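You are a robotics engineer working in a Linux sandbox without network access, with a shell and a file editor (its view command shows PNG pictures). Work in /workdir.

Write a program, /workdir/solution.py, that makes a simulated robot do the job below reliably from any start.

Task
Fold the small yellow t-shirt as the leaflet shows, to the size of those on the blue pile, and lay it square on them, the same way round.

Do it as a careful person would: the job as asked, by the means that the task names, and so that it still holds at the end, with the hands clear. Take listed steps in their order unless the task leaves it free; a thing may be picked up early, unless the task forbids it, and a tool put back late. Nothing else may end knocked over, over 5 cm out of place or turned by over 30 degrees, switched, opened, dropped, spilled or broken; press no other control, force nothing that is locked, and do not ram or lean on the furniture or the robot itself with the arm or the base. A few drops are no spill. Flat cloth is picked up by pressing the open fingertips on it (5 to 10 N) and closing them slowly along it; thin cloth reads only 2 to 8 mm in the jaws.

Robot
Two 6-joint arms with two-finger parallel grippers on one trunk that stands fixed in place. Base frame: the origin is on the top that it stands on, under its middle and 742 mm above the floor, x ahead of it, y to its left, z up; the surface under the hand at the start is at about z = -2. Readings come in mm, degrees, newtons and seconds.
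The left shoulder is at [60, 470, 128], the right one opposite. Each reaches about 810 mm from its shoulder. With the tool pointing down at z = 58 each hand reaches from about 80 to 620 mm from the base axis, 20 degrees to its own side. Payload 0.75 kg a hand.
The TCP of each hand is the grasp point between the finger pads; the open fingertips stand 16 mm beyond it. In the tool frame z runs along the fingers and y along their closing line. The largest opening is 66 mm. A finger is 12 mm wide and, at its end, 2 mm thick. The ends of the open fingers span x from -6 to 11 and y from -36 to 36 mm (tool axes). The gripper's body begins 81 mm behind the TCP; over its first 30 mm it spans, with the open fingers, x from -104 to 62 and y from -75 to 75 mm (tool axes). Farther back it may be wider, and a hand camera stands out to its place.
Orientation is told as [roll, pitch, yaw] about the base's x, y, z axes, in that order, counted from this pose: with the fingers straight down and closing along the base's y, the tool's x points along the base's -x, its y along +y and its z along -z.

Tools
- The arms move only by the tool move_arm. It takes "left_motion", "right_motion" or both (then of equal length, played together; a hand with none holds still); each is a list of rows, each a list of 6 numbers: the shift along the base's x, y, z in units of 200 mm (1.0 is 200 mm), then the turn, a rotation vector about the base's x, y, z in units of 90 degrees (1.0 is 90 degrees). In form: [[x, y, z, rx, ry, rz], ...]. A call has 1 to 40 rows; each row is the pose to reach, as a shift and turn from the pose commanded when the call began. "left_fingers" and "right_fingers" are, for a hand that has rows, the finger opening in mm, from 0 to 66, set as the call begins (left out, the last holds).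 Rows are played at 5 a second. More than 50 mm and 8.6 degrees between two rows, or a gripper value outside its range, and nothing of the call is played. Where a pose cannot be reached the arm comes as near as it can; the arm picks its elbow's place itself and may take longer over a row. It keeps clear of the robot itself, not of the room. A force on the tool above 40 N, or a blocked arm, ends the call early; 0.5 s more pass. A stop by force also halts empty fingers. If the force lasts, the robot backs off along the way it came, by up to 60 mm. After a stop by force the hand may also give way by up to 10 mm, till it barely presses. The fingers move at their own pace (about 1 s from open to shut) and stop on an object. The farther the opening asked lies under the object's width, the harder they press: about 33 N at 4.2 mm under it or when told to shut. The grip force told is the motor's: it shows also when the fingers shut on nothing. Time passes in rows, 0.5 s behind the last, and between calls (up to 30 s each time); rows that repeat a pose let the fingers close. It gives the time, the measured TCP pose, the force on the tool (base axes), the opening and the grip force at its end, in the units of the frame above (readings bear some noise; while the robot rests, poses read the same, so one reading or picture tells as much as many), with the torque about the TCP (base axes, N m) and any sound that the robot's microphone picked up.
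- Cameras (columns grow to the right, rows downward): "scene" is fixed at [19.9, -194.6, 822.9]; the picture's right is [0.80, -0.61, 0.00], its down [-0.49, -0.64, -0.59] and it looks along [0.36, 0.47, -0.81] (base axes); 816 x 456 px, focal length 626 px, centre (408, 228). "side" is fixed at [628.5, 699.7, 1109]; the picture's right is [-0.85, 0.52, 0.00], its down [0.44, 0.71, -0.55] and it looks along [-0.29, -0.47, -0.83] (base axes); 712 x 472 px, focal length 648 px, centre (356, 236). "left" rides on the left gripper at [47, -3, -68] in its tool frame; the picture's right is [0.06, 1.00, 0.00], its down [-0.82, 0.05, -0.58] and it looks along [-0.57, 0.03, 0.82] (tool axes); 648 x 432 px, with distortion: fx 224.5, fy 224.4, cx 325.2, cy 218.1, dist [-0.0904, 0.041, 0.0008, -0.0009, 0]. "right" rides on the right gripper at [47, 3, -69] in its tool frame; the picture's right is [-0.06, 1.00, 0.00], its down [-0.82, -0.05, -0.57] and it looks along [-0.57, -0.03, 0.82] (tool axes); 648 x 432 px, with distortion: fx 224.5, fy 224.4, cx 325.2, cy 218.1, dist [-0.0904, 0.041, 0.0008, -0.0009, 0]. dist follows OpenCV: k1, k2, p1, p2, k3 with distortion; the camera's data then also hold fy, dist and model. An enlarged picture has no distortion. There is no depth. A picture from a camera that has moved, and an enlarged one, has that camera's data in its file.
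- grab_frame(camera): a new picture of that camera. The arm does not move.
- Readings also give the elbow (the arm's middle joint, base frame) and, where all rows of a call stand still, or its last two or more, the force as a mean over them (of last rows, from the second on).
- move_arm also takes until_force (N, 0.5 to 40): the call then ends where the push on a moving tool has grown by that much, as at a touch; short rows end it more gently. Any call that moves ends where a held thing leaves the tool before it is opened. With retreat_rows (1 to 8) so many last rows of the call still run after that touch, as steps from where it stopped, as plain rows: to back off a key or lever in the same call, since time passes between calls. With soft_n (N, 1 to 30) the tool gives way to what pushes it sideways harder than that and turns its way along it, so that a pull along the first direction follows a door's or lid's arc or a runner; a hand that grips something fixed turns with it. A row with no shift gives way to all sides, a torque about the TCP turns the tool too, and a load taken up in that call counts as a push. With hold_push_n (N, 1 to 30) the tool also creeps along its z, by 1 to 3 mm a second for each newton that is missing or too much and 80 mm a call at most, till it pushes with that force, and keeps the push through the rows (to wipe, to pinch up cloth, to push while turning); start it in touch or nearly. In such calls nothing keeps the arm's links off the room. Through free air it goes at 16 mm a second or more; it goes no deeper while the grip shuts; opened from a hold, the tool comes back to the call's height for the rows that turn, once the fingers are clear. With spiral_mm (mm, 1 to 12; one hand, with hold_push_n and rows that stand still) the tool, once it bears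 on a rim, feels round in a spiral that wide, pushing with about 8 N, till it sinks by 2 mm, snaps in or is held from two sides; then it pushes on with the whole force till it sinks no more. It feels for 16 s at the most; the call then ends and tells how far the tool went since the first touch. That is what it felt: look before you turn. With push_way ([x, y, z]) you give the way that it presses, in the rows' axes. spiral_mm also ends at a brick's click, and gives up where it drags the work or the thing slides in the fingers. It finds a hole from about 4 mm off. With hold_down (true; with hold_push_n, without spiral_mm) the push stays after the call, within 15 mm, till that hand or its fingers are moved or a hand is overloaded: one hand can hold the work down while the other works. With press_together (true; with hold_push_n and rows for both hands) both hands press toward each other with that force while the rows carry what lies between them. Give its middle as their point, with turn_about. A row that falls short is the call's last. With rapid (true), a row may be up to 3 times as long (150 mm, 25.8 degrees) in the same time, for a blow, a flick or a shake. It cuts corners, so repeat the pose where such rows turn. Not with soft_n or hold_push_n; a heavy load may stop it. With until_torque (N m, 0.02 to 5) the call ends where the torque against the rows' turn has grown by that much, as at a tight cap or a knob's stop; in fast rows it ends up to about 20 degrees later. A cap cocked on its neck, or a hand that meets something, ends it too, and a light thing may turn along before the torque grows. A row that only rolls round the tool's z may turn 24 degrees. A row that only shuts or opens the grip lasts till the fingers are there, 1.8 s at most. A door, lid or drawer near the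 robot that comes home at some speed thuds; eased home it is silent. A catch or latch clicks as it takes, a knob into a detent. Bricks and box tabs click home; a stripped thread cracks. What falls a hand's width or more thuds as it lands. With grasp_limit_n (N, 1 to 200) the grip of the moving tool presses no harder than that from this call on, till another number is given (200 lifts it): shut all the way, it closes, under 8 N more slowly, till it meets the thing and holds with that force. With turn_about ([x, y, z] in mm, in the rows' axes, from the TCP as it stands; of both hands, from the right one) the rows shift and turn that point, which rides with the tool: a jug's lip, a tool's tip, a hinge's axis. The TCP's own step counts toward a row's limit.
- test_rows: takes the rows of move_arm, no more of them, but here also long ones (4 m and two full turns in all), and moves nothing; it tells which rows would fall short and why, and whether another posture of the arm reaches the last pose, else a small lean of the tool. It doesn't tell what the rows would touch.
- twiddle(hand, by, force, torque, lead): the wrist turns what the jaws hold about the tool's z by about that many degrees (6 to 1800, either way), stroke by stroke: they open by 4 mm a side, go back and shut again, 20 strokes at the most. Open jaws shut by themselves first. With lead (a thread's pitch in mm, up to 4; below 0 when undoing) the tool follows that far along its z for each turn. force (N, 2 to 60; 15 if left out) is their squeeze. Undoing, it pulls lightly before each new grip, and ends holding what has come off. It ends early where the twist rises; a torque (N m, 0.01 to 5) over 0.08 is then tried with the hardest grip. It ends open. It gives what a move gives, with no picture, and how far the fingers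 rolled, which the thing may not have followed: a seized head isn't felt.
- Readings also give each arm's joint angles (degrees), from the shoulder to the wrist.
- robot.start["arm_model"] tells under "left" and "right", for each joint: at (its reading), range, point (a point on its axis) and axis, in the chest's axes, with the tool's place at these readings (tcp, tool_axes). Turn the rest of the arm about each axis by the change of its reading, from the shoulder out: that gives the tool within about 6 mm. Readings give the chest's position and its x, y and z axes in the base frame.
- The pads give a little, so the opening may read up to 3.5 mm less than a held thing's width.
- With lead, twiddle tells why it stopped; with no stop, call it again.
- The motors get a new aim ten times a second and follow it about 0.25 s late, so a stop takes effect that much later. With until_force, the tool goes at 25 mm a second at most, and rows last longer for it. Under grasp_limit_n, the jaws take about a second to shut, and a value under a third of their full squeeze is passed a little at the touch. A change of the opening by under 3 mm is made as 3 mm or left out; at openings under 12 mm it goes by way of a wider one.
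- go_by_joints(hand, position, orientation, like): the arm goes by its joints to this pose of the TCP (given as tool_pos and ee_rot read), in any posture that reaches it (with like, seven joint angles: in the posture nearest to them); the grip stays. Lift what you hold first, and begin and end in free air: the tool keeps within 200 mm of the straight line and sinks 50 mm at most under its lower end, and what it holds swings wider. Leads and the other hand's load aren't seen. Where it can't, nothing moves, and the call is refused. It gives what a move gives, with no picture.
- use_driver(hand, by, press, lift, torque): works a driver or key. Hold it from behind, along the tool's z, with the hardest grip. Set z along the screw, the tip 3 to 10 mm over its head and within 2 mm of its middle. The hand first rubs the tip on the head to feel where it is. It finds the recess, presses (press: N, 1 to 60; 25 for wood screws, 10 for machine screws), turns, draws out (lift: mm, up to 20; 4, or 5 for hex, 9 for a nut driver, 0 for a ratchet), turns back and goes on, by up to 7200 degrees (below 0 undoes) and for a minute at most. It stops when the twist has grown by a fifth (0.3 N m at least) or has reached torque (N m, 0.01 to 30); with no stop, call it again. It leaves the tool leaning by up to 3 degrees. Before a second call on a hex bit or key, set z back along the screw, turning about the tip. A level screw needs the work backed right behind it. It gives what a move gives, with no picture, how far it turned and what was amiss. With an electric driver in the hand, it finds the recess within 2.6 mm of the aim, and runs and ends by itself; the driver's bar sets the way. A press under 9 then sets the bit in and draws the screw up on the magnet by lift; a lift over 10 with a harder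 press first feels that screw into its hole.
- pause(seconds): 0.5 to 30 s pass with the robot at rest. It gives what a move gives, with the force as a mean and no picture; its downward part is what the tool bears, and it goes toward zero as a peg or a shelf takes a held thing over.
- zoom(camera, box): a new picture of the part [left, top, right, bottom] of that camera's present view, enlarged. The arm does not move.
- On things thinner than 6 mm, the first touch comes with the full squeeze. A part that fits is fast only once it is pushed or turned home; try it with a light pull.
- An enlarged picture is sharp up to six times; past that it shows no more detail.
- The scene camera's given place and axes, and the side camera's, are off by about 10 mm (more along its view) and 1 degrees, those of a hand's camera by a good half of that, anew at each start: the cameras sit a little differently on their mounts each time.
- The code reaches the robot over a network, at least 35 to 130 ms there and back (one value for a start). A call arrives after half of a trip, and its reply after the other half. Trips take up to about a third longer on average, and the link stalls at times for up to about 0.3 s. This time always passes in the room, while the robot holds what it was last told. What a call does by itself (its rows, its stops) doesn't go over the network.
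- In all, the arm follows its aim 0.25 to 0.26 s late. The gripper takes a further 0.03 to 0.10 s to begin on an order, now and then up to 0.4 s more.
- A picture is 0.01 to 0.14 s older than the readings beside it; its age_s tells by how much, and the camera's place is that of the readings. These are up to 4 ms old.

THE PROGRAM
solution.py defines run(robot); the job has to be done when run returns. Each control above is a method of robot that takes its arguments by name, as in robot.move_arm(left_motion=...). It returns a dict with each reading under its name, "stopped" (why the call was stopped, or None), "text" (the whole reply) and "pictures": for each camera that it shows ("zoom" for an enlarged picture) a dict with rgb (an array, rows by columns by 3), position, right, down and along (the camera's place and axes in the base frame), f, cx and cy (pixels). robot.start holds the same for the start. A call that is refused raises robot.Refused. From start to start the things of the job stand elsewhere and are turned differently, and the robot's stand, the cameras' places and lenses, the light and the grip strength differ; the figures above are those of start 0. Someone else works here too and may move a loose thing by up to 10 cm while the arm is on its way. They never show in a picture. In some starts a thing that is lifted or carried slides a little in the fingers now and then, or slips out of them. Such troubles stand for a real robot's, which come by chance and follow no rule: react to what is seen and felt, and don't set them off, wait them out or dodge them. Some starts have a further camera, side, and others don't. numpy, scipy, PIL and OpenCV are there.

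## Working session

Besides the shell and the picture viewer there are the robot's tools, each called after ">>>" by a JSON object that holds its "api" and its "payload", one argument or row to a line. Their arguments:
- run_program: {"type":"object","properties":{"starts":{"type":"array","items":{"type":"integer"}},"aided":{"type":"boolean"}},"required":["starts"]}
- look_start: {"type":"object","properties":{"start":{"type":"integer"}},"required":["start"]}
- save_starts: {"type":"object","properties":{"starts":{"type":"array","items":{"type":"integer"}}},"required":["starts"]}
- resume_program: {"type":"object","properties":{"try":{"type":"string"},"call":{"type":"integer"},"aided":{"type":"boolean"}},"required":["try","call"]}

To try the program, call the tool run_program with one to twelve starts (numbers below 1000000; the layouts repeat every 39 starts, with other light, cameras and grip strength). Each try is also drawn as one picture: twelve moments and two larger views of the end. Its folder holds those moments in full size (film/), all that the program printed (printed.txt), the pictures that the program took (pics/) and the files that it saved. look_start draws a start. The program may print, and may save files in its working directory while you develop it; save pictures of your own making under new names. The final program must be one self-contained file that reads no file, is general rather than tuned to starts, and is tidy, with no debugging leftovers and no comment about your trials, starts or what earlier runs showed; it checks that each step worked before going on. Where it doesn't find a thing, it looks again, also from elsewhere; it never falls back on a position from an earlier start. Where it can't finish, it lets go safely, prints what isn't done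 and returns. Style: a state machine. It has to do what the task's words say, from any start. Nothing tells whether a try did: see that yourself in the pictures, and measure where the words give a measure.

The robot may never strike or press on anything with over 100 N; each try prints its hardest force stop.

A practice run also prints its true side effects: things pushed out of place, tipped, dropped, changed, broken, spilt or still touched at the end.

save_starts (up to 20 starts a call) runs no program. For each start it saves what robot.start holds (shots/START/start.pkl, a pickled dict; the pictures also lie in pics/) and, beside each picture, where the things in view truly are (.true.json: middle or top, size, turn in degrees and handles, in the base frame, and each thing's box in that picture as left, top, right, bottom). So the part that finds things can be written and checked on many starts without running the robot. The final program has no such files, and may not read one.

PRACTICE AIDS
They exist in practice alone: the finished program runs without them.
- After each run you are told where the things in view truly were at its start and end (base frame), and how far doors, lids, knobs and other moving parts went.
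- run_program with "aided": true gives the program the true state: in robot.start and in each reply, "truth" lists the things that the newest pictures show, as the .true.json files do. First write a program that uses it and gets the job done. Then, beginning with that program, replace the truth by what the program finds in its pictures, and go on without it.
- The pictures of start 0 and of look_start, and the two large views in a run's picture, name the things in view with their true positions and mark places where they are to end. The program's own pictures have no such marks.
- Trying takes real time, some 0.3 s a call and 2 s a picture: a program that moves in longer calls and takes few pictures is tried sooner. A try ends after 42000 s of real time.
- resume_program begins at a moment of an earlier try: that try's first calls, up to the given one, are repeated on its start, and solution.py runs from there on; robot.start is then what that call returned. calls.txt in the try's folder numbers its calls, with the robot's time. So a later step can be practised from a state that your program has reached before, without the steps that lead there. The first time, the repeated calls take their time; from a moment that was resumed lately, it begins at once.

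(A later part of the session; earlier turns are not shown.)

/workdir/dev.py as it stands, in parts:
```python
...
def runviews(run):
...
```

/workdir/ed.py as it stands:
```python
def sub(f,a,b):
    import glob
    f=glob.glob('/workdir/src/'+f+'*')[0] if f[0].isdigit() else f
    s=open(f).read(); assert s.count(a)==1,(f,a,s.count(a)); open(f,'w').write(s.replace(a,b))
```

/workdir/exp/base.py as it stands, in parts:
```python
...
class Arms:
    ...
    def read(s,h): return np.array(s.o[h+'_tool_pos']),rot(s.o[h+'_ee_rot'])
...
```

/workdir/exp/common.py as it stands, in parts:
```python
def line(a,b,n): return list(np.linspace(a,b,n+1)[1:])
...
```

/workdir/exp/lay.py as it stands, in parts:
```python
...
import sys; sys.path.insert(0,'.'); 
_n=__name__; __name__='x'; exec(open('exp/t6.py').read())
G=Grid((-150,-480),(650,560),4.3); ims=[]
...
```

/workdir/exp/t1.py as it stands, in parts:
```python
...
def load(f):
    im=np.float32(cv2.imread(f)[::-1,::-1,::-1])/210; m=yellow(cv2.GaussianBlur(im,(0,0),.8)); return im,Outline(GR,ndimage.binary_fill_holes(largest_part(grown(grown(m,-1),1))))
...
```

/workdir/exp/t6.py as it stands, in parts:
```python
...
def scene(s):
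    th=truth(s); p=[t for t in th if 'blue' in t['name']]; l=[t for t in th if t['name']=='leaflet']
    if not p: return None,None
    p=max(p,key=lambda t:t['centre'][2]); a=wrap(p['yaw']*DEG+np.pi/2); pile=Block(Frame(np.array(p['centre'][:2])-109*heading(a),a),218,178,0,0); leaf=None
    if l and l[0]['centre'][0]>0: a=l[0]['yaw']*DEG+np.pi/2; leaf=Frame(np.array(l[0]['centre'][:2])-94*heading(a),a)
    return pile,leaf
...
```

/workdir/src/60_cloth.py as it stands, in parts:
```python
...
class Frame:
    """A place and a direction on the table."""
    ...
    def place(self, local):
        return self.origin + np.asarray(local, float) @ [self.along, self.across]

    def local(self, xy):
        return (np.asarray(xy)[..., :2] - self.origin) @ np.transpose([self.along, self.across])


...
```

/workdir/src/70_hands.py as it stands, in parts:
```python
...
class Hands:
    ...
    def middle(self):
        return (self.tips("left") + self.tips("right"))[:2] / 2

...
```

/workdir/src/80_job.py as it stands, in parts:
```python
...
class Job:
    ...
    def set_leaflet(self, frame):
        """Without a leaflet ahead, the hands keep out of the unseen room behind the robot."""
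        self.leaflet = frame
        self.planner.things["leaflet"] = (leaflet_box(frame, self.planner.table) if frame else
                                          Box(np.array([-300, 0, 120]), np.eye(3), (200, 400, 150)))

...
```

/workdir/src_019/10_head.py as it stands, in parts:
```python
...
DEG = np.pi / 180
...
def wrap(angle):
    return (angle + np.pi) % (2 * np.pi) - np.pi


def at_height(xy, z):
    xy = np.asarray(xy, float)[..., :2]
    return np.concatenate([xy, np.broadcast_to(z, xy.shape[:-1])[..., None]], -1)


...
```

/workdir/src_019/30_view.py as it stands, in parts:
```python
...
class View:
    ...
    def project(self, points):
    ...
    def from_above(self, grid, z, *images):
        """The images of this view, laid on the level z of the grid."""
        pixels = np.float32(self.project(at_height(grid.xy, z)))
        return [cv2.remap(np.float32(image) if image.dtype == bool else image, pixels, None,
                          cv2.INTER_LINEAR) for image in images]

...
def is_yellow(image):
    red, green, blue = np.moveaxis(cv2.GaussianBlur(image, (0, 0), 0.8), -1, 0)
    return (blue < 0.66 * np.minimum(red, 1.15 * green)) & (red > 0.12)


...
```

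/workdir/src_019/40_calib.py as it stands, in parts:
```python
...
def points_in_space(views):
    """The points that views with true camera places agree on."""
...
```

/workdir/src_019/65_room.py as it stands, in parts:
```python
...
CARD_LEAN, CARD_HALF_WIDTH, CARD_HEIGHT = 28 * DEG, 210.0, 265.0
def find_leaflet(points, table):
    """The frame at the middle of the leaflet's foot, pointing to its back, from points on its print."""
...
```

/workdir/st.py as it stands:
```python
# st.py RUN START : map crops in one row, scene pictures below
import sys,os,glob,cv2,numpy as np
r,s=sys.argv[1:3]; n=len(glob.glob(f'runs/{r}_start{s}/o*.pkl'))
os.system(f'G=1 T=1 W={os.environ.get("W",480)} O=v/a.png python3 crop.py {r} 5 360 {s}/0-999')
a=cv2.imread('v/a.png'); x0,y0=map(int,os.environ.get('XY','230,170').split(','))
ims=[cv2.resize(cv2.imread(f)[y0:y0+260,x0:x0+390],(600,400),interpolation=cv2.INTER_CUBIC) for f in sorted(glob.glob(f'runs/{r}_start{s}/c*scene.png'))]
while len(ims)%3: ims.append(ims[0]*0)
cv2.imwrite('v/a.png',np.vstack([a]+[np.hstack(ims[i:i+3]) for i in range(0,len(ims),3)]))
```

```bash
cd /workdir && grep -v '^#' /tmp/f_start1211/notes.txt | cut -c1-260 | head -12; tail -n 32 runs/019_start1229/notes.txt | cut -c1-250; cat summ.py
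```

```text
places {'rope': (array([ 216., -160.]), 15, np.float64(0.7)), 'spread': (array([372., -76.]), 180, np.float64(13.4)), 'flat': (array([  24., -100.]), -20, np.float64(6.0))} level {'left': np.float64(-1.7096476779052807), 'right': np.float64(-0.280843958847413)
ROUND 1 area 32550 like 0.0 len None print None -> string_out
ROUND 2 area 33918 like 0.0 len None print None -> spread_by_ends
ROUND 3 area 104863 like 0.99 len [312.2 246.8] print False -> smooth_yoke
NOTE slide [ 66.7 -74.5] -1 to [  27.3 -215.1] 5
NOTE slide [  26.9 -216.5] 6 to [ -70. -220.] 0
ROUND 4 area 143208 like 0.99 len [427.8 249.5] print False -> assess
ROUND 5 area 143190 like 0.99 len [427.2 248.3] print False -> fold_side
  tools (array([ 20, -78, -58]), array([  7,  61, -78])) (array([-29,  17, -93]), array([48, 87,  1]))
NOTE slide [ -70.2 -220.2] 0 to [ 45.8 -59.6] -30
  tools (array([-52, -26, -80]), array([-45,  88,   0])) (array([-37, -58, -71]), array([ 38,  60, -69]))
NOTE slide [ 54.  -48.2] -31 to [152.4  23.6] -73
#62 236.2s/583 rows 12 l:[212  36  50] F[ 1.  -0.7  1.2] w54.0/0 r:[194 -86  46] F[-0.6  0.4  0.2] w53.7/0 
#63 237.6s/591 rows 4 l:[215  32  10] F[0.3 0.3 5.6] w53.9/0 r:[197 -82   9] F[-3.1 -7.  19. ] w53.5/0 
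#64 243.2s/664 rows 1 l:[217  33   9] F[ 0.7 -4.   8.1] w7.6/9 r:[197 -82   8] F[0.9 2.6 7. ] w5.1/33 
#65 244.8s/686 rows 5 l:[267  35 106] F[-0.3 -3.5 -2.5] w6.5/5 r:[250 -93 111] F[ 0.4  3.4 -2. ] w4.8/33 
#66 pic scene
  tools (array([  4, -55, -82]), array([-99, -13,   3])) (array([ 16,   3, -98]), array([-98,  11, -16]))
#67 pic left
#68 pic right
  truth own [[269, 40, 119], [242, -45, 104], [297, -65, 54], [293, 22, 38]] neck [258.0, -16.0, 99.0] open 0.17 top 142.0 {}
#69 249.0s/756 rows 17 l:[  67 -156  260] F[-1.9  2.6 -1.7] w3.9/33 r:[  24 -277  261] F[1.1 3.4 0.4] w4.6/33 
#70 249.8s/764 rows 1 l:[  68 -162  261] F[-2.1  3.6 -2.3] w3.9/33 r:[  23 -283  257] F[0.5 4.4 0.6] w4.8/34 
#71 pic scene
  tools (array([-60, -68, -40]), array([-79,  46,  39])) (array([  2, -35, -93]), array([-99,   0,  -2]))
#72 pic left
#73 pic right
  truth own [[75, -161, 267], [26, -230, 252], [64, -264, 186], [65, -177, 176]] neck [41.0, -207.0, 247.0] open 0.09 top 281.0 {}
#74 254.8s/831 rows 20 l:[ 213 -199   60] F[-1.  -3.   8.4] w3.8/33 r:[ 188 -314   70] F[-1.   1.5  2.1] w4.6/33 
#75 255.6s/846 rows 1 l:[ 221 -204   66] F[-4.9  5.4  1.1] w3.8/33 r:[ 189 -315   61] F[0.  1.1 1.1] w4.6/33 
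#76 pic scene
  tools (array([-21, -65, -72]), array([-95,  28,   2])) (array([-43,  12, -89]), array([-86,  23,  45]))
#77 pic left
#78 pic right
  truth own [[222, -203, 75], [204, -272, 76], [130, -291, 57], [164, -198, 60]] neck [198.0, -248.0, 63.0] open 0.2 top 99.0 {}
#79 257.0s/865 rows 1 l:[ 225 -203   66] F[-1.7  0.9  1.6] w15.8/0 r:[ 188 -316   60] F[0.7 1.  0.9] w15.6/1 
#80 258.6s/883 rows 5 l:[ 280 -215   91] F[-0.8  1.5 -1.9] w66.0/0 r:[ 235 -332  122] F[-0.2 -0.4 -2.4] w65.5/0 
NOTE check_pile
BLOCK packet [391.9 -47. ] 173.5 [219.  171.3   6.9   8.1]
#81 261.1s/889 rows 9 l:[283 419 268] F[ 2.6 -1.1  1.8] w66.0/0 r:[ 148 -236  351] F[ 0.7 -0.1 -1.9] w65.5/0 
#82 pic right
  truth own [[242, -211, 64], [231, -272, 59], [128, -290, 57], [157, -198, 65]] neck [230.0, -252.0, 70.0] open 0.23 top 95.0 {}
BLOCK laid [ 38.  -27.8] 14.6 [174.5 176.5  36.9  48.9]
BLOCK pile [  43.  -219.3] -15.3 [216.4 175.9   4.3   5.7]
import sys,glob,re
for d in sorted(glob.glob(f'runs/{sys.argv[1]}_*')):
    if len(sys.argv)>2 and d.split('start')[-1] not in sys.argv[2:]: continue
    out=[]; n=''
    for l in open(d+'/notes.txt'):
        if l[0]=='#': n=l.split()[0][1:]
        if l.startswith('ROUND'):
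            w=l.split(); out.append(f"{int(w[3])//1000}k/{w[5]}{'P' if 'True' in l else ''}>{w[-1][:3].upper() if w[-1].startswith('fold') else w[-1][:3]}")
        elif l.startswith('TROUBLE'): out.append(f'[{n} '+l[8:].split('[')[0].strip()[:62]+']')
        elif l.startswith(('BLOCK','Trace','NOTE')): out.append('\n    '+n+' '+l.strip()[:150])
    print(d.split('start')[-1],*out)
```

```bash
cd /workdir && python3 st.py 019 1229
```

```text
(no output)
```

View /workdir/v/a.png

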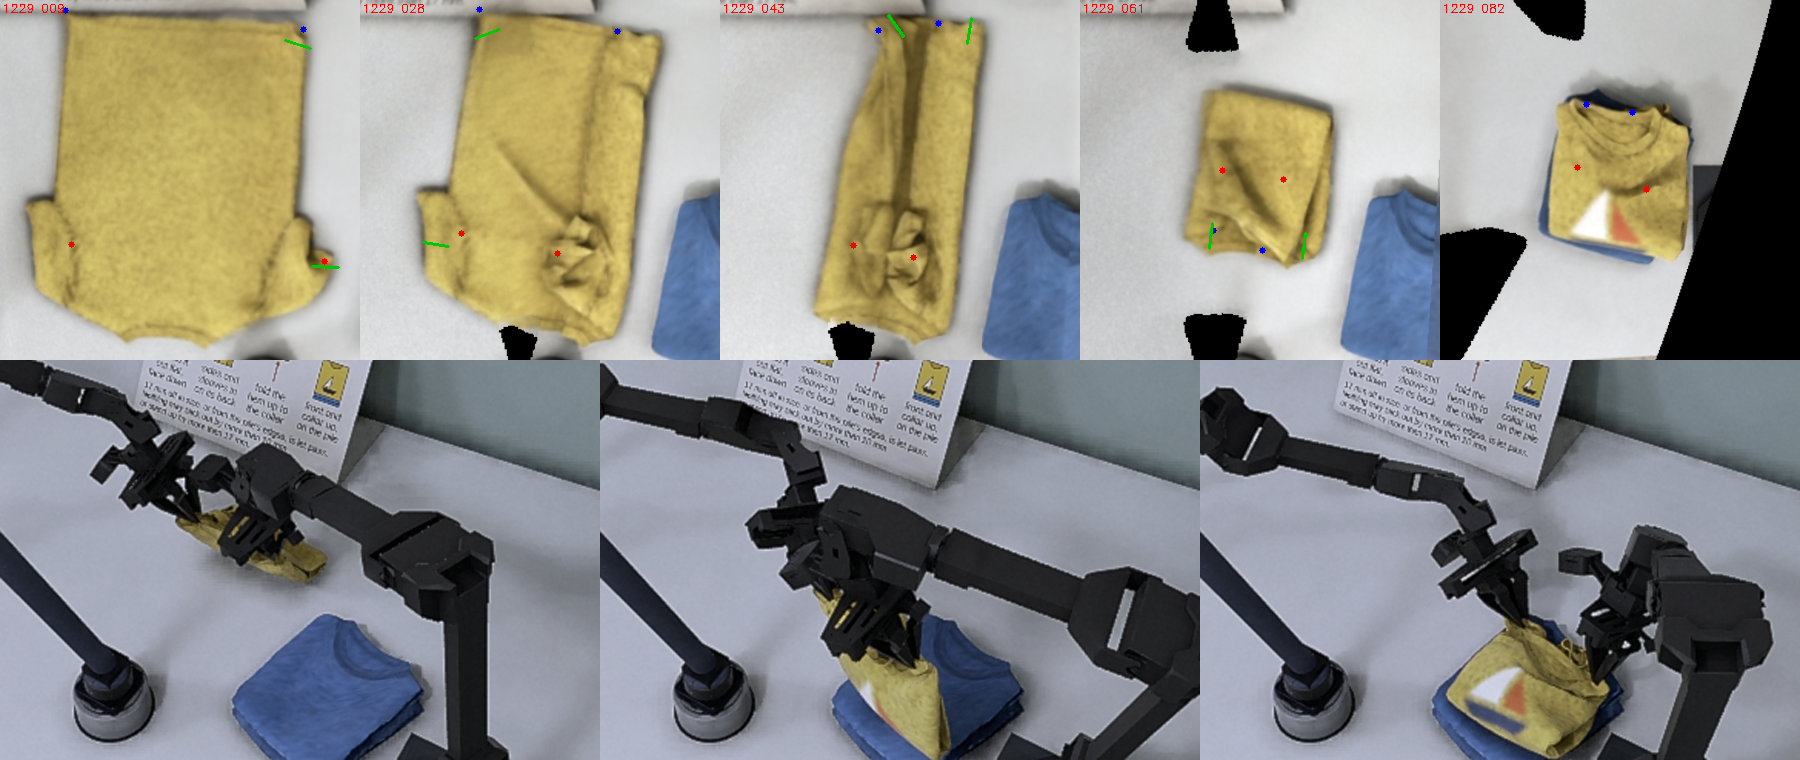

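```bash
cd /workdir && sed -n 20,40p dev.py; cat src/40_calib.py | sed -n 1,135p; cat > exp/lf.py <<'E'
import sys; sys.path.insert(0,'.'); __name__='x'; exec(open('exp/t6.py').read())
import os
ims=[]
for d in sorted(glob.glob('runs/01[46]_*')):
    s=int(d.split('start')[1]); leaf=scene(s%39)[1]
    if not leaf: continue
    V=list(runviews(d)[0].values())[:16]; f=f'/tmp/pts{s}.pkl'
    if not os.path.exists(f): pickle.dump(points_in_space(V),open(f,'wb'))
    P=pickle.load(open(f,'rb')); F=find_leaflet(P,-3); print(s,s%39,leaf.origin,leaf.local(F.origin),round(wrap(F.angle-leaf.angle)/DEG,1))
    vv,hh=np.meshgrid(np.arange(380,-380,-2.),np.arange(330,-30,-2.)); X=at_height(F.place(np.stack([hh*np.sin(CARD_LEAN),vv],-1)),hh*np.cos(CARD_LEAN)-3)
    T=0;W=1e-6
    for v in V:
        px=np.float32(v.project(X)); w=cv2.remap(np.float32(v.clear),px,None,1)[...,None]; T=T+w*cv2.remap(np.float32(v.rgb/v.white),px,None,1); W=W+w
    im=np.uint8(np.clip(T/W*200,0,255))[...,::-1].copy(); u,v=F.local(P).T; on=abs(u-(P[:,2]+3)*np.tan(CARD_LEAN))<10
    for a,z in zip(v[on],P[on,2]): cv2.circle(im,(int((380-a)/2),int((330-z/np.cos(CARD_LEAN))/2)),1,(0,0,255),-1)
    for e in(-210,210): x=int((380-F.local(leaf.place((0,e)))[1])/2); cv2.line(im,(x,0),(x,12),(0,200,0),2)
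    cv2.putText(im,str(s),(2,175),0,.5,(255,0,0),1); ims.append(im)
while len(ims)%5: ims.append(ims[0]*0)
cv2.imwrite('v/a.png',np.vstack([np.hstack(ims[i:i+5]) for i in range(0,len(ims),5)]))
E
time python3 exp/lf.py
```

```text
            h=kw['camera']; v=View(h,{**o['pictures'][h],'rgb':cv2.imread(f'{run}/c{n:03d}_{h}.png')[...,::-1]},last); v.correct(cal[0][h]); v.clear=~grown(cal[2][h],4); v.white=cal[1][h]; V[n]=v
    from tr import truth
    return V,cal,truth(int(run.split('start')[-1].split('_')[0])%39)

# ---------------------------------------------------------------- calibration

ERROR_SPREAD = np.r_[np.array([1.5, 0.7, 0.8, 4, 2, 3, 0.5, 0.5, 0.5]) * DEG, 5, 5, 8]
FINGER_CORNERS = np.array([[7.5, -33.0, 0.0], [7.5, 33.0, 0.0]])


def finger_mask(views):
    """The fingers are what stays dark in all pictures of one hand."""
    bright = np.sort([view.rgb.max(2) for view in views], 0)[-2]
    dark = bright < 0.58 * np.median(bright[:150])
    dark[:120] = False
    return grown(grown(dark, -1), 1)


def finger_corners(mask, view):
    """Pixels of the fingertips' near inner corners."""
    point, axes = view.mount
    middle = -point @ axes
    split = view.matrix[0, 2] + view.matrix[0, 0] * middle[0] / middle[2]
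    corners = []
    for sign in (-1, 1):
        score = np.where(sign * (columns - split) > 0, rows + 0.6 * sign * columns, np.inf)
        best = score < score.min() + 0.7
        corners.append([columns[best].mean() - 0.8 * sign, rows[best].mean() - 0.8])
    return np.array(corners)


def features(view):
    """Keypoints' rays and descriptors, from the plain picture and from its view from above."""
    sift = cv2.SIFT_create(1200, contrastThreshold=0.008)
    grid = Grid((-150, -500), (520, 500), 1.5)
    grey = cv2.cvtColor(view.rgb, cv2.COLOR_RGB2GRAY)
    clear = grown(view.clear, -8)
    flat, flat_clear = view.from_above(grid, 25.0, grey, clear)
    found = []
    for image, mask in ((grey, clear), (flat, grown(flat_clear > 0.99, -4))):
        points, descriptors = sift.detectAndCompute(image, mask.astype(np.uint8))
        if len(points) < 2:
            found.append(None)
            continue
        pixels = np.array([point.pt for point in points]) - 0.25
        if image is flat:
            pixels = view.project(at_height(grid.place(pixels), 25.0))
        found.append((view.local_rays(pixels), descriptors))
    return found


def match_views(views):
    """Arrays (first view, second view, ray in the first, ray in the second) of like keypoints."""
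    found = [features(view) for view in views]
    matcher, matches = cv2.BFMatcher(), []
    for i, j in itertools.combinations(range(len(views)), 2):
        if norm(views[i].position - views[j].position) < 40:
            continue
        for one, two in zip(found[i], found[j]):
            if one is None or two is None:
                continue
            pairs = [(a.queryIdx, a.trainIdx) for a, b in matcher.knnMatch(one[1], two[1], 2)
                     if a.distance < 0.72 * b.distance]
            if len(pairs) < 5:
                continue
            first, second = np.transpose(pairs)
            a, b = one[0][first], two[0][second]
            miss, _, depth = meet(views[i].position, a @ views[i].axes.T,
                                  views[j].position, b @ views[j].axes.T)
            good = np.flatnonzero((abs(miss) < 0.15) & (depth > 80) & (depth < 2500))
            matches += [(i, j, a[k], b[k]) for k in good[::1 + len(good) // 40]]
    return [np.array(column) for column in zip(*matches)]


def meet(origin_a, a, origin_b, b):
    """For pairs of rays: the angle by which they miss, where they meet, and how far off that is."""
    across, base = np.cross(a, b), origin_b - origin_a
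    off_a, off_b = np.cross(base, a), np.cross(base, b)
    size = (across ** 2).sum(-1) + 1e-9
    far_a, far_b = (off_b * across).sum(-1) / size, (off_a * across).sum(-1) / size
    miss = (base * across).sum(-1) / np.sqrt((off_a ** 2 + off_b ** 2).sum(-1))
    point = (origin_a + far_a[:, None] * a + origin_b + far_b[:, None] * b) / 2
    return miss, point, np.minimum(far_a, far_b)


def points_in_space(views):
    """The points that views with true camera places agree on."""
    matches = match_views(views)
    if not matches:
        return np.zeros((0, 3))
    first, second, ray_a, ray_b = matches
    position, axes = np.array([view.position for view in views]), np.array([view.axes for view in views])
    a, b = np.einsum("nij,nj->ni", axes[first], ray_a), np.einsum("nij,nj->ni", axes[second], ray_b)
    miss, points, _ = meet(position[first], a, position[second], b)
    return points[(abs(miss) < 0.012) & (norm(a - b) > 0.15)]


def calibrate(views, fingers):
    """Finds the joints' offsets and the cameras' mounts that make all pictures agree.

    Returns the errors for each hand, and the points in space that the pictures agree on.
    """
    matches = match_views(views)
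    if not matches:
        return None, np.zeros((0, 3))
    first, second, ray_a, ray_b = matches
    own = {hand: [k for k, view in enumerate(views) if view.hand == hand] for hand in HANDS}
    joints = np.array([view.joints for view in views])
    mount_point, mount_axes = (np.array([view.mount[k] for view in views]) for k in (0, 1))
    sample = {hand: views[own[hand][-1]] for hand in HANDS}
    tip_rays = {hand: view.local_rays(finger_corners(fingers[hand], view))
                for hand, view in sample.items()}

    def evaluate(x):
        position, axes, tips = np.zeros((len(views), 3)), np.zeros((len(views), 3, 3)), []
        for hand, errors in zip(HANDS, x.reshape(2, -1) * ERROR_SPREAD):
            k, twist = own[hand], turn(errors[6:9])
            point, tool = forward(hand, joints[k] + errors[:6])
            position[k] = point + np.einsum("nij,nj->ni", tool, mount_point[k] + errors[9:])
            axes[k] = tool @ twist @ mount_axes[k]
            seen = unit(FINGER_CORNERS - sample[hand].mount[0] - errors[9:])
            tips.append(seen @ twist @ sample[hand].mount[1] - tip_rays[hand])
        a, b = np.einsum("nij,nj->ni", axes[first], ray_a), np.einsum("nij,nj->ni", axes[second], ray_b)
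        miss, points, _ = meet(position[first], a, position[second], b)
        return miss, np.ravel(tips), points, norm(a - b)

    def residuals(x, scale):
        miss, tips = evaluate(x)[:2]
        return np.r_[0.5 * np.sign(miss) * np.sqrt(np.log1p((miss / scale) ** 2)), tips / 0.003, x]

    x = np.zeros(2 * len(ERROR_SPREAD))
    for scale in (0.04, 0.012, 0.005, 0.0025):
        x = least_squares(residuals, x, args=(scale,), max_nfev=20).x
    miss, _, points, spread = evaluate(x)
    errors = dict(zip(HANDS, x.reshape(2, -1) * ERROR_SPREAD))
    return errors, points[(abs(miss) < 0.003) & (spread > 0.15)]

1170 0 [487.2  90.7] [1.8 7.7] -1.1
1171 1 [470.7 -19.5] [ 5.8 12.4] 0.1
1173 3 [460.7 226.5] [ -9.1 -89.1] 0.4
1174 4 [400.1  28.5] [0.9 7.5] 0.9
1175 5 [403.4 157.1] [  1.8 -14.7] -0.6
1176 6 [518.7 109.9] [-0.6 -5.8] 0.6
1177 7 [355.4  94.1] [3.5 4.6] 0.2
1181 11 [518.6 -93.9] [ 4.  13.9] 2.2
1182 12 [492.4 126.8] [5.6 5. ] -1.4
1193 23 [352.1 196.9] [-6.2 -5.8] 0.8
1210 1 [470.7 -19.5] [ 6.  12.9] -0.3
1212 3 [460.7 226.5] [ -8.5 -96.7] 0.6
1213 4 [400.1  28.5] [ 0.4 12.3] 1.2
1215 6 [518.7 109.9] [ 2.  13.2] -0.0
1216 7 [355.4  94.1] [ 1.1 -6. ] 0.5
1221 12 [492.4 126.8] [3.5 2.5] -1.1Traceback (most recent call last):
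  File "/workdir/exp/lf.py", line 7, in <module>
    V=list(runviews(d)[0].values())[:16]; f=f'/tmp/pts{s}.pkl'
           ~~~~~~~~^^^
  File "<string>", line 16, in runviews
FileNotFoundError: [Errno 2] No such file or directory: 'runs/016_start1222/cal.pkl'

real	0m43.367s
user	1m0.851s
sys	0m1.360s
```

View /workdir/v/a.png

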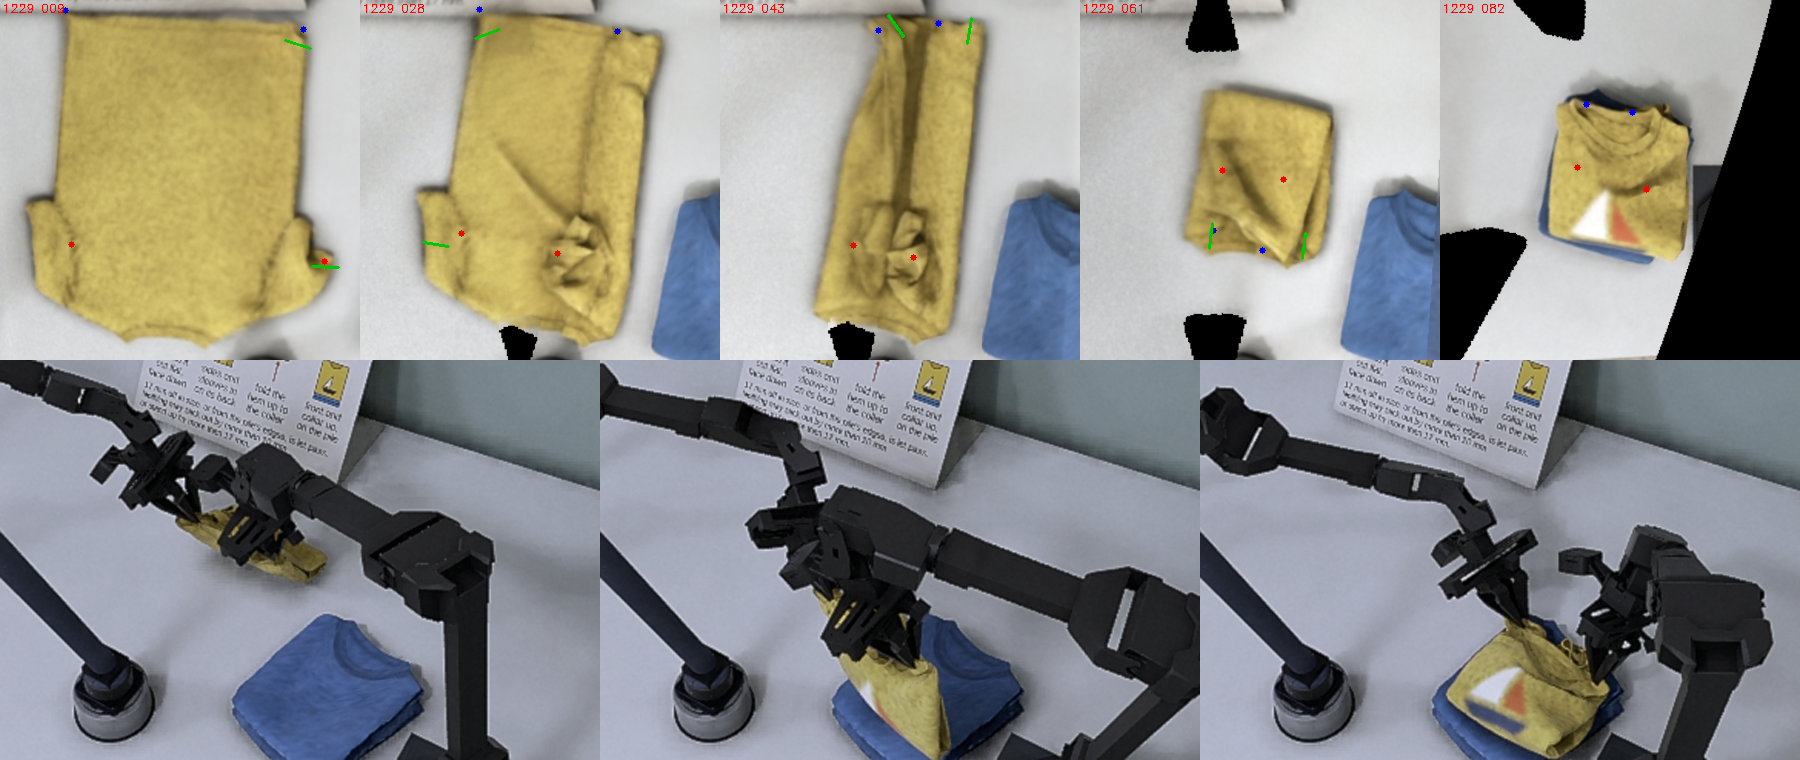

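```bash
cd /workdir && sed -i "s/if not leaf: continue/if not leaf or not os.path.exists(d+'\/cal.pkl'): continue/" exp/lf.py && python3 exp/lf.py | tail -4; tail -n 5 runs/016_start1222/notes.txt | cut -c1-300
```

```text
1221 12 [492.4 126.8] [3.5 2.5] -1.1
1224 15 [441. 255.] [4.4 1.6] 0.2
1227 18 [507.1 -21.5] [ 4.  20.1] -0.4
1229 20 [389.4 146.1] [-1.8 -7.5] -0.3
#39 35.7s/80 rows 1 r:[ 264 -377   -7] F[0.7 1.  1.1] w30.0/0 
#40 36.5s/81 rows 1 r:[ 264 -377   -9] F[-1.9 -1.9 14. ] w30.0/0 
TROUBLE look_around the fingers feel nothing under them 
#41 37.3s/82 rows 1 l:[289 253 -10] F[-3.1  2.1 19.1] w30.0/0 r:[ 264 -377   -9] F[-4.  -2.2 14.2] w30.0/0 
#42 38.5s/82 rows 3 l:[285 258  39] F[ 0.4 -0.8 -2. ] w30.0/0 r:[ 257 -379   46] F[ 0.   0.1 -2.2] w30.0/0 
```

View /workdir/v/a.png

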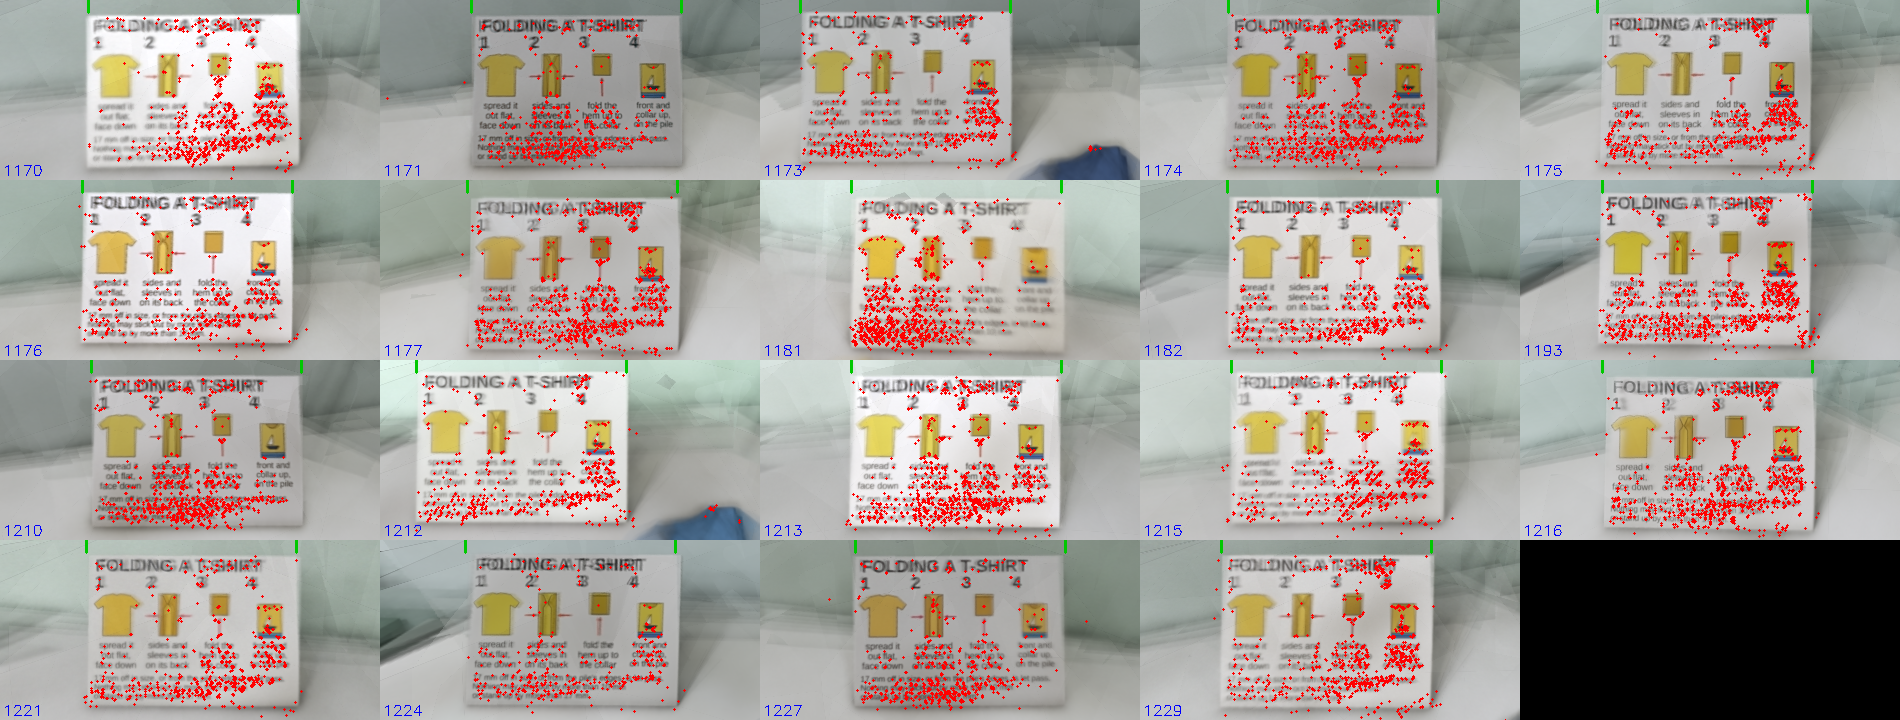

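```bash
cd /workdir && grep -n "range(" src_016/70_hands.py | head; python3 - <<'E'
from ed import sub
sub('65','def find_leaflet(points, table):','def find_leaflet(views, points, table):')
sub('65','''    on_card = abs(u - setback) < 10
    on_card &= abs(v - np.median(v[on_card])) < 1.5 * CARD_HALF_WIDTH
''','''    middle = middle_of_drawings(views, frame, table) - 10
    on_card = (abs(u - setback) < 10) & (abs(v - middle) < CARD_HALF_WIDTH)
''')
sub('65','''    middle = np.sort(v[on_card])[[2, -3]].mean()
''','')
sub('65','''def find_leaflet(''','''def middle_of_drawings(views, frame, table):
    """Where along the leaflet's foot its row of yellow drawings has its middle."""
    across, up = np.meshgrid(np.arange(-550, 550, 2.0), np.arange(160, 260, 2.0))
    face = at_height(frame.place(np.stack([up * np.sin(CARD_LEAN), across], -1)), table + up * np.cos(CARD_LEAN))
    yellow, seen = 0, 0
    for view in views:
        image, clear = view.colours_at(face)
        yellow, seen = yellow + (is_yellow(image) & clear), seen + clear
    drawn = across[0, (yellow > 0.5 * seen + 0.6).sum(0) > 2]
    return (drawn[0] + drawn[-1]) / 2 if len(drawn) and abs(np.ptp(drawn) - 378) < 35 else np.inf


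def find_leaflet(''')
sub('30','''    def from_above(self, grid, z, *images):
        """The images of this view, laid on the level z of the grid."""
        pixels = np.float32(self.project(at_height(grid.xy, z)))
''','''    def laid_on(self, points, *images):
        """The images of this view, laid on a grid of points."""
        pixels = np.float32(self.project(points))
''')
sub('30','''    def colours(self, grid, z):
        """The colours on the level z as shares of the table's white, and where they are seen."""
        image, clear = self.from_above(grid, z, np.float32((self.rgb + 4.0) / (self.white + 4)), self.clear)
        return image, clear > 0.99
''','''    def colours_at(self, points):
        """The colours on a grid of points as shares of the table's white, and where they are seen."""
        image, clear = self.laid_on(points, np.float32((self.rgb + 4.0) / (self.white + 4)), self.clear)
        return image, clear > 0.99

    def colours(self, grid, z):
        return self.colours_at(at_height(grid.xy, z))
''')
sub('40','view.from_above(grid, 25.0, grey, clear)','view.laid_on(at_height(grid.xy, 25.0), grey, clear)')
sub('80','find_leaflet(points, 0.0)','find_leaflet(views, points, 0.0)')
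sub('80','find_leaflet(points, self.planner.table)','find_leaflet(views, points, self.planner.table)')
sub('80','''        """The pictures tell its sideways place poorly, so there the hands' feel counts unless it is far off."""
''','')
sub('80','''find_leaflet(points_in_space(views), self.planner.table)
            if frame:
                sideways = frame.local(self.leaflet.origin)[1]
                return self.set_leaflet(Frame(frame.place((0, sideways * (abs(sideways) < 55))), frame.angle))
''','''find_leaflet(views, points_in_space(views), self.planner.table)
            if frame:
                return self.set_leaflet(frame)
''')
E
cat > exp/lf2.py <<'E'
import sys; sys.path.insert(0,'.'); __name__='x'; exec(open('exp/t6.py').read())
import os
for d in sorted(glob.glob('runs/01[46]_*')):
    s=int(d.split('start')[1]); leaf=scene(s%39)[1]; f=f'/tmp/pts{s}.pkl'
    if not os.path.exists(f): continue
    V=list(runviews(d)[0].values())[:16]; P=pickle.load(open(f,'rb')); out=[]
    for W in (V,V[8:10]+V[12:]):
        F=find_leaflet(W,P if W is V else points_in_space(W),-3); out+=[F and (leaf.local(F.origin),round(float(wrap(F.angle-leaf.angle)/DEG),1))]
    print(s,s%39,leaf.origin,*out)
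E
python3 exp/lf2.py; grep -n from_above *.py exp/par.py exp/dev*.py src/*.py
```

```text
15:    for lean in sorted(np.arange(-30, 60, 3) * DEG, key=abs):
94:        for _ in range(12):
155:        for _ in range(3):
1170 0 [487.2  90.7] (array([1.6, 5. ]), -1.0) (array([3.4, 2. ]), -1.0)
1171 1 [470.7 -19.5] (array([ 5.8, -1. ]), 0.1) (array([ 5.8, -1. ]), -0.3)
1173 3 [460.7 226.5] (array([-9.6, -0.9]), 0.3) (array([-10.6,  -8.6]), 0.8)
1174 4 [400.1  28.5] (array([1. , 2.7]), 0.9) (array([1.9, 0.7]), 0.6)
1175 5 [403.4 157.1] (array([ 1.9, -8.1]), -0.6) (array([ 5.2, -7.2]), -1.1)
1176 6 [518.7 109.9] (array([-0.7,  2.1]), 0.6) (array([-0.2,  1.1]), 0.4)
1177 7 [355.4  94.1] (array([ 3.5, -6.7]), 0.2) (array([ 7.3, -1.5]), -0.5)
1181 11 [518.6 -93.9] (array([ 4.6, -3.3]), 2.1) (array([ 4.6, -1.3]), 1.9)
1182 12 [492.4 126.8] (array([ 5.5, -1.1]), -1.4) (array([ 4.4, -2. ]), -1.2)
1193 23 [352.1 196.9] (array([-6.4,  7.9]), 0.8) (array([-5.4,  3.8]), 1.5)
1210 1 [470.7 -19.5] (array([ 5.9, -3. ]), -0.3) (array([ 6.5, -4. ]), -0.3)
1212 3 [460.7 226.5] (array([-9.4,  0.1]), 0.6) (array([-9.3,  0.1]), 0.7)
1213 4 [400.1  28.5] (array([0.7, 0.7]), 1.2) (array([2.6, 0.7]), 1.0)
1215 6 [518.7 109.9] (array([ 1.9, -4.9]), 0.0) (array([ 1. , -9.3]), 1.0)
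1216 7 [355.4  94.1] (array([ 1.1, -7.7]), 0.6) (array([ 6.3, -1.4]), -0.5)
1221 12 [492.4 126.8] (array([ 3.4, -2. ]), -1.1) (array([ 2.6, -6.2]), -0.7)
1224 15 [441. 255.] (array([ 4.4, -7. ]), 0.2) (array([ 4.5, -7. ]), 0.1)
1227 18 [507.1 -21.5] (array([4. , 5.8]), -0.4) (array([3.5, 4.8]), -0.5)
1229 20 [389.4 146.1] (array([-1.8,  1. ]), -0.3) (array([-1., -5.]), 0.3)
solution.py:236:    def from_above(self, grid, z, *images):
solution.py:244:        image, clear = self.from_above(grid, z, np.float32((self.rgb + 4.0) / (self.white + 4)), self.clear)
solution.py:308:    flat, flat_clear = view.from_above(grid, 25.0, grey, clear)
```

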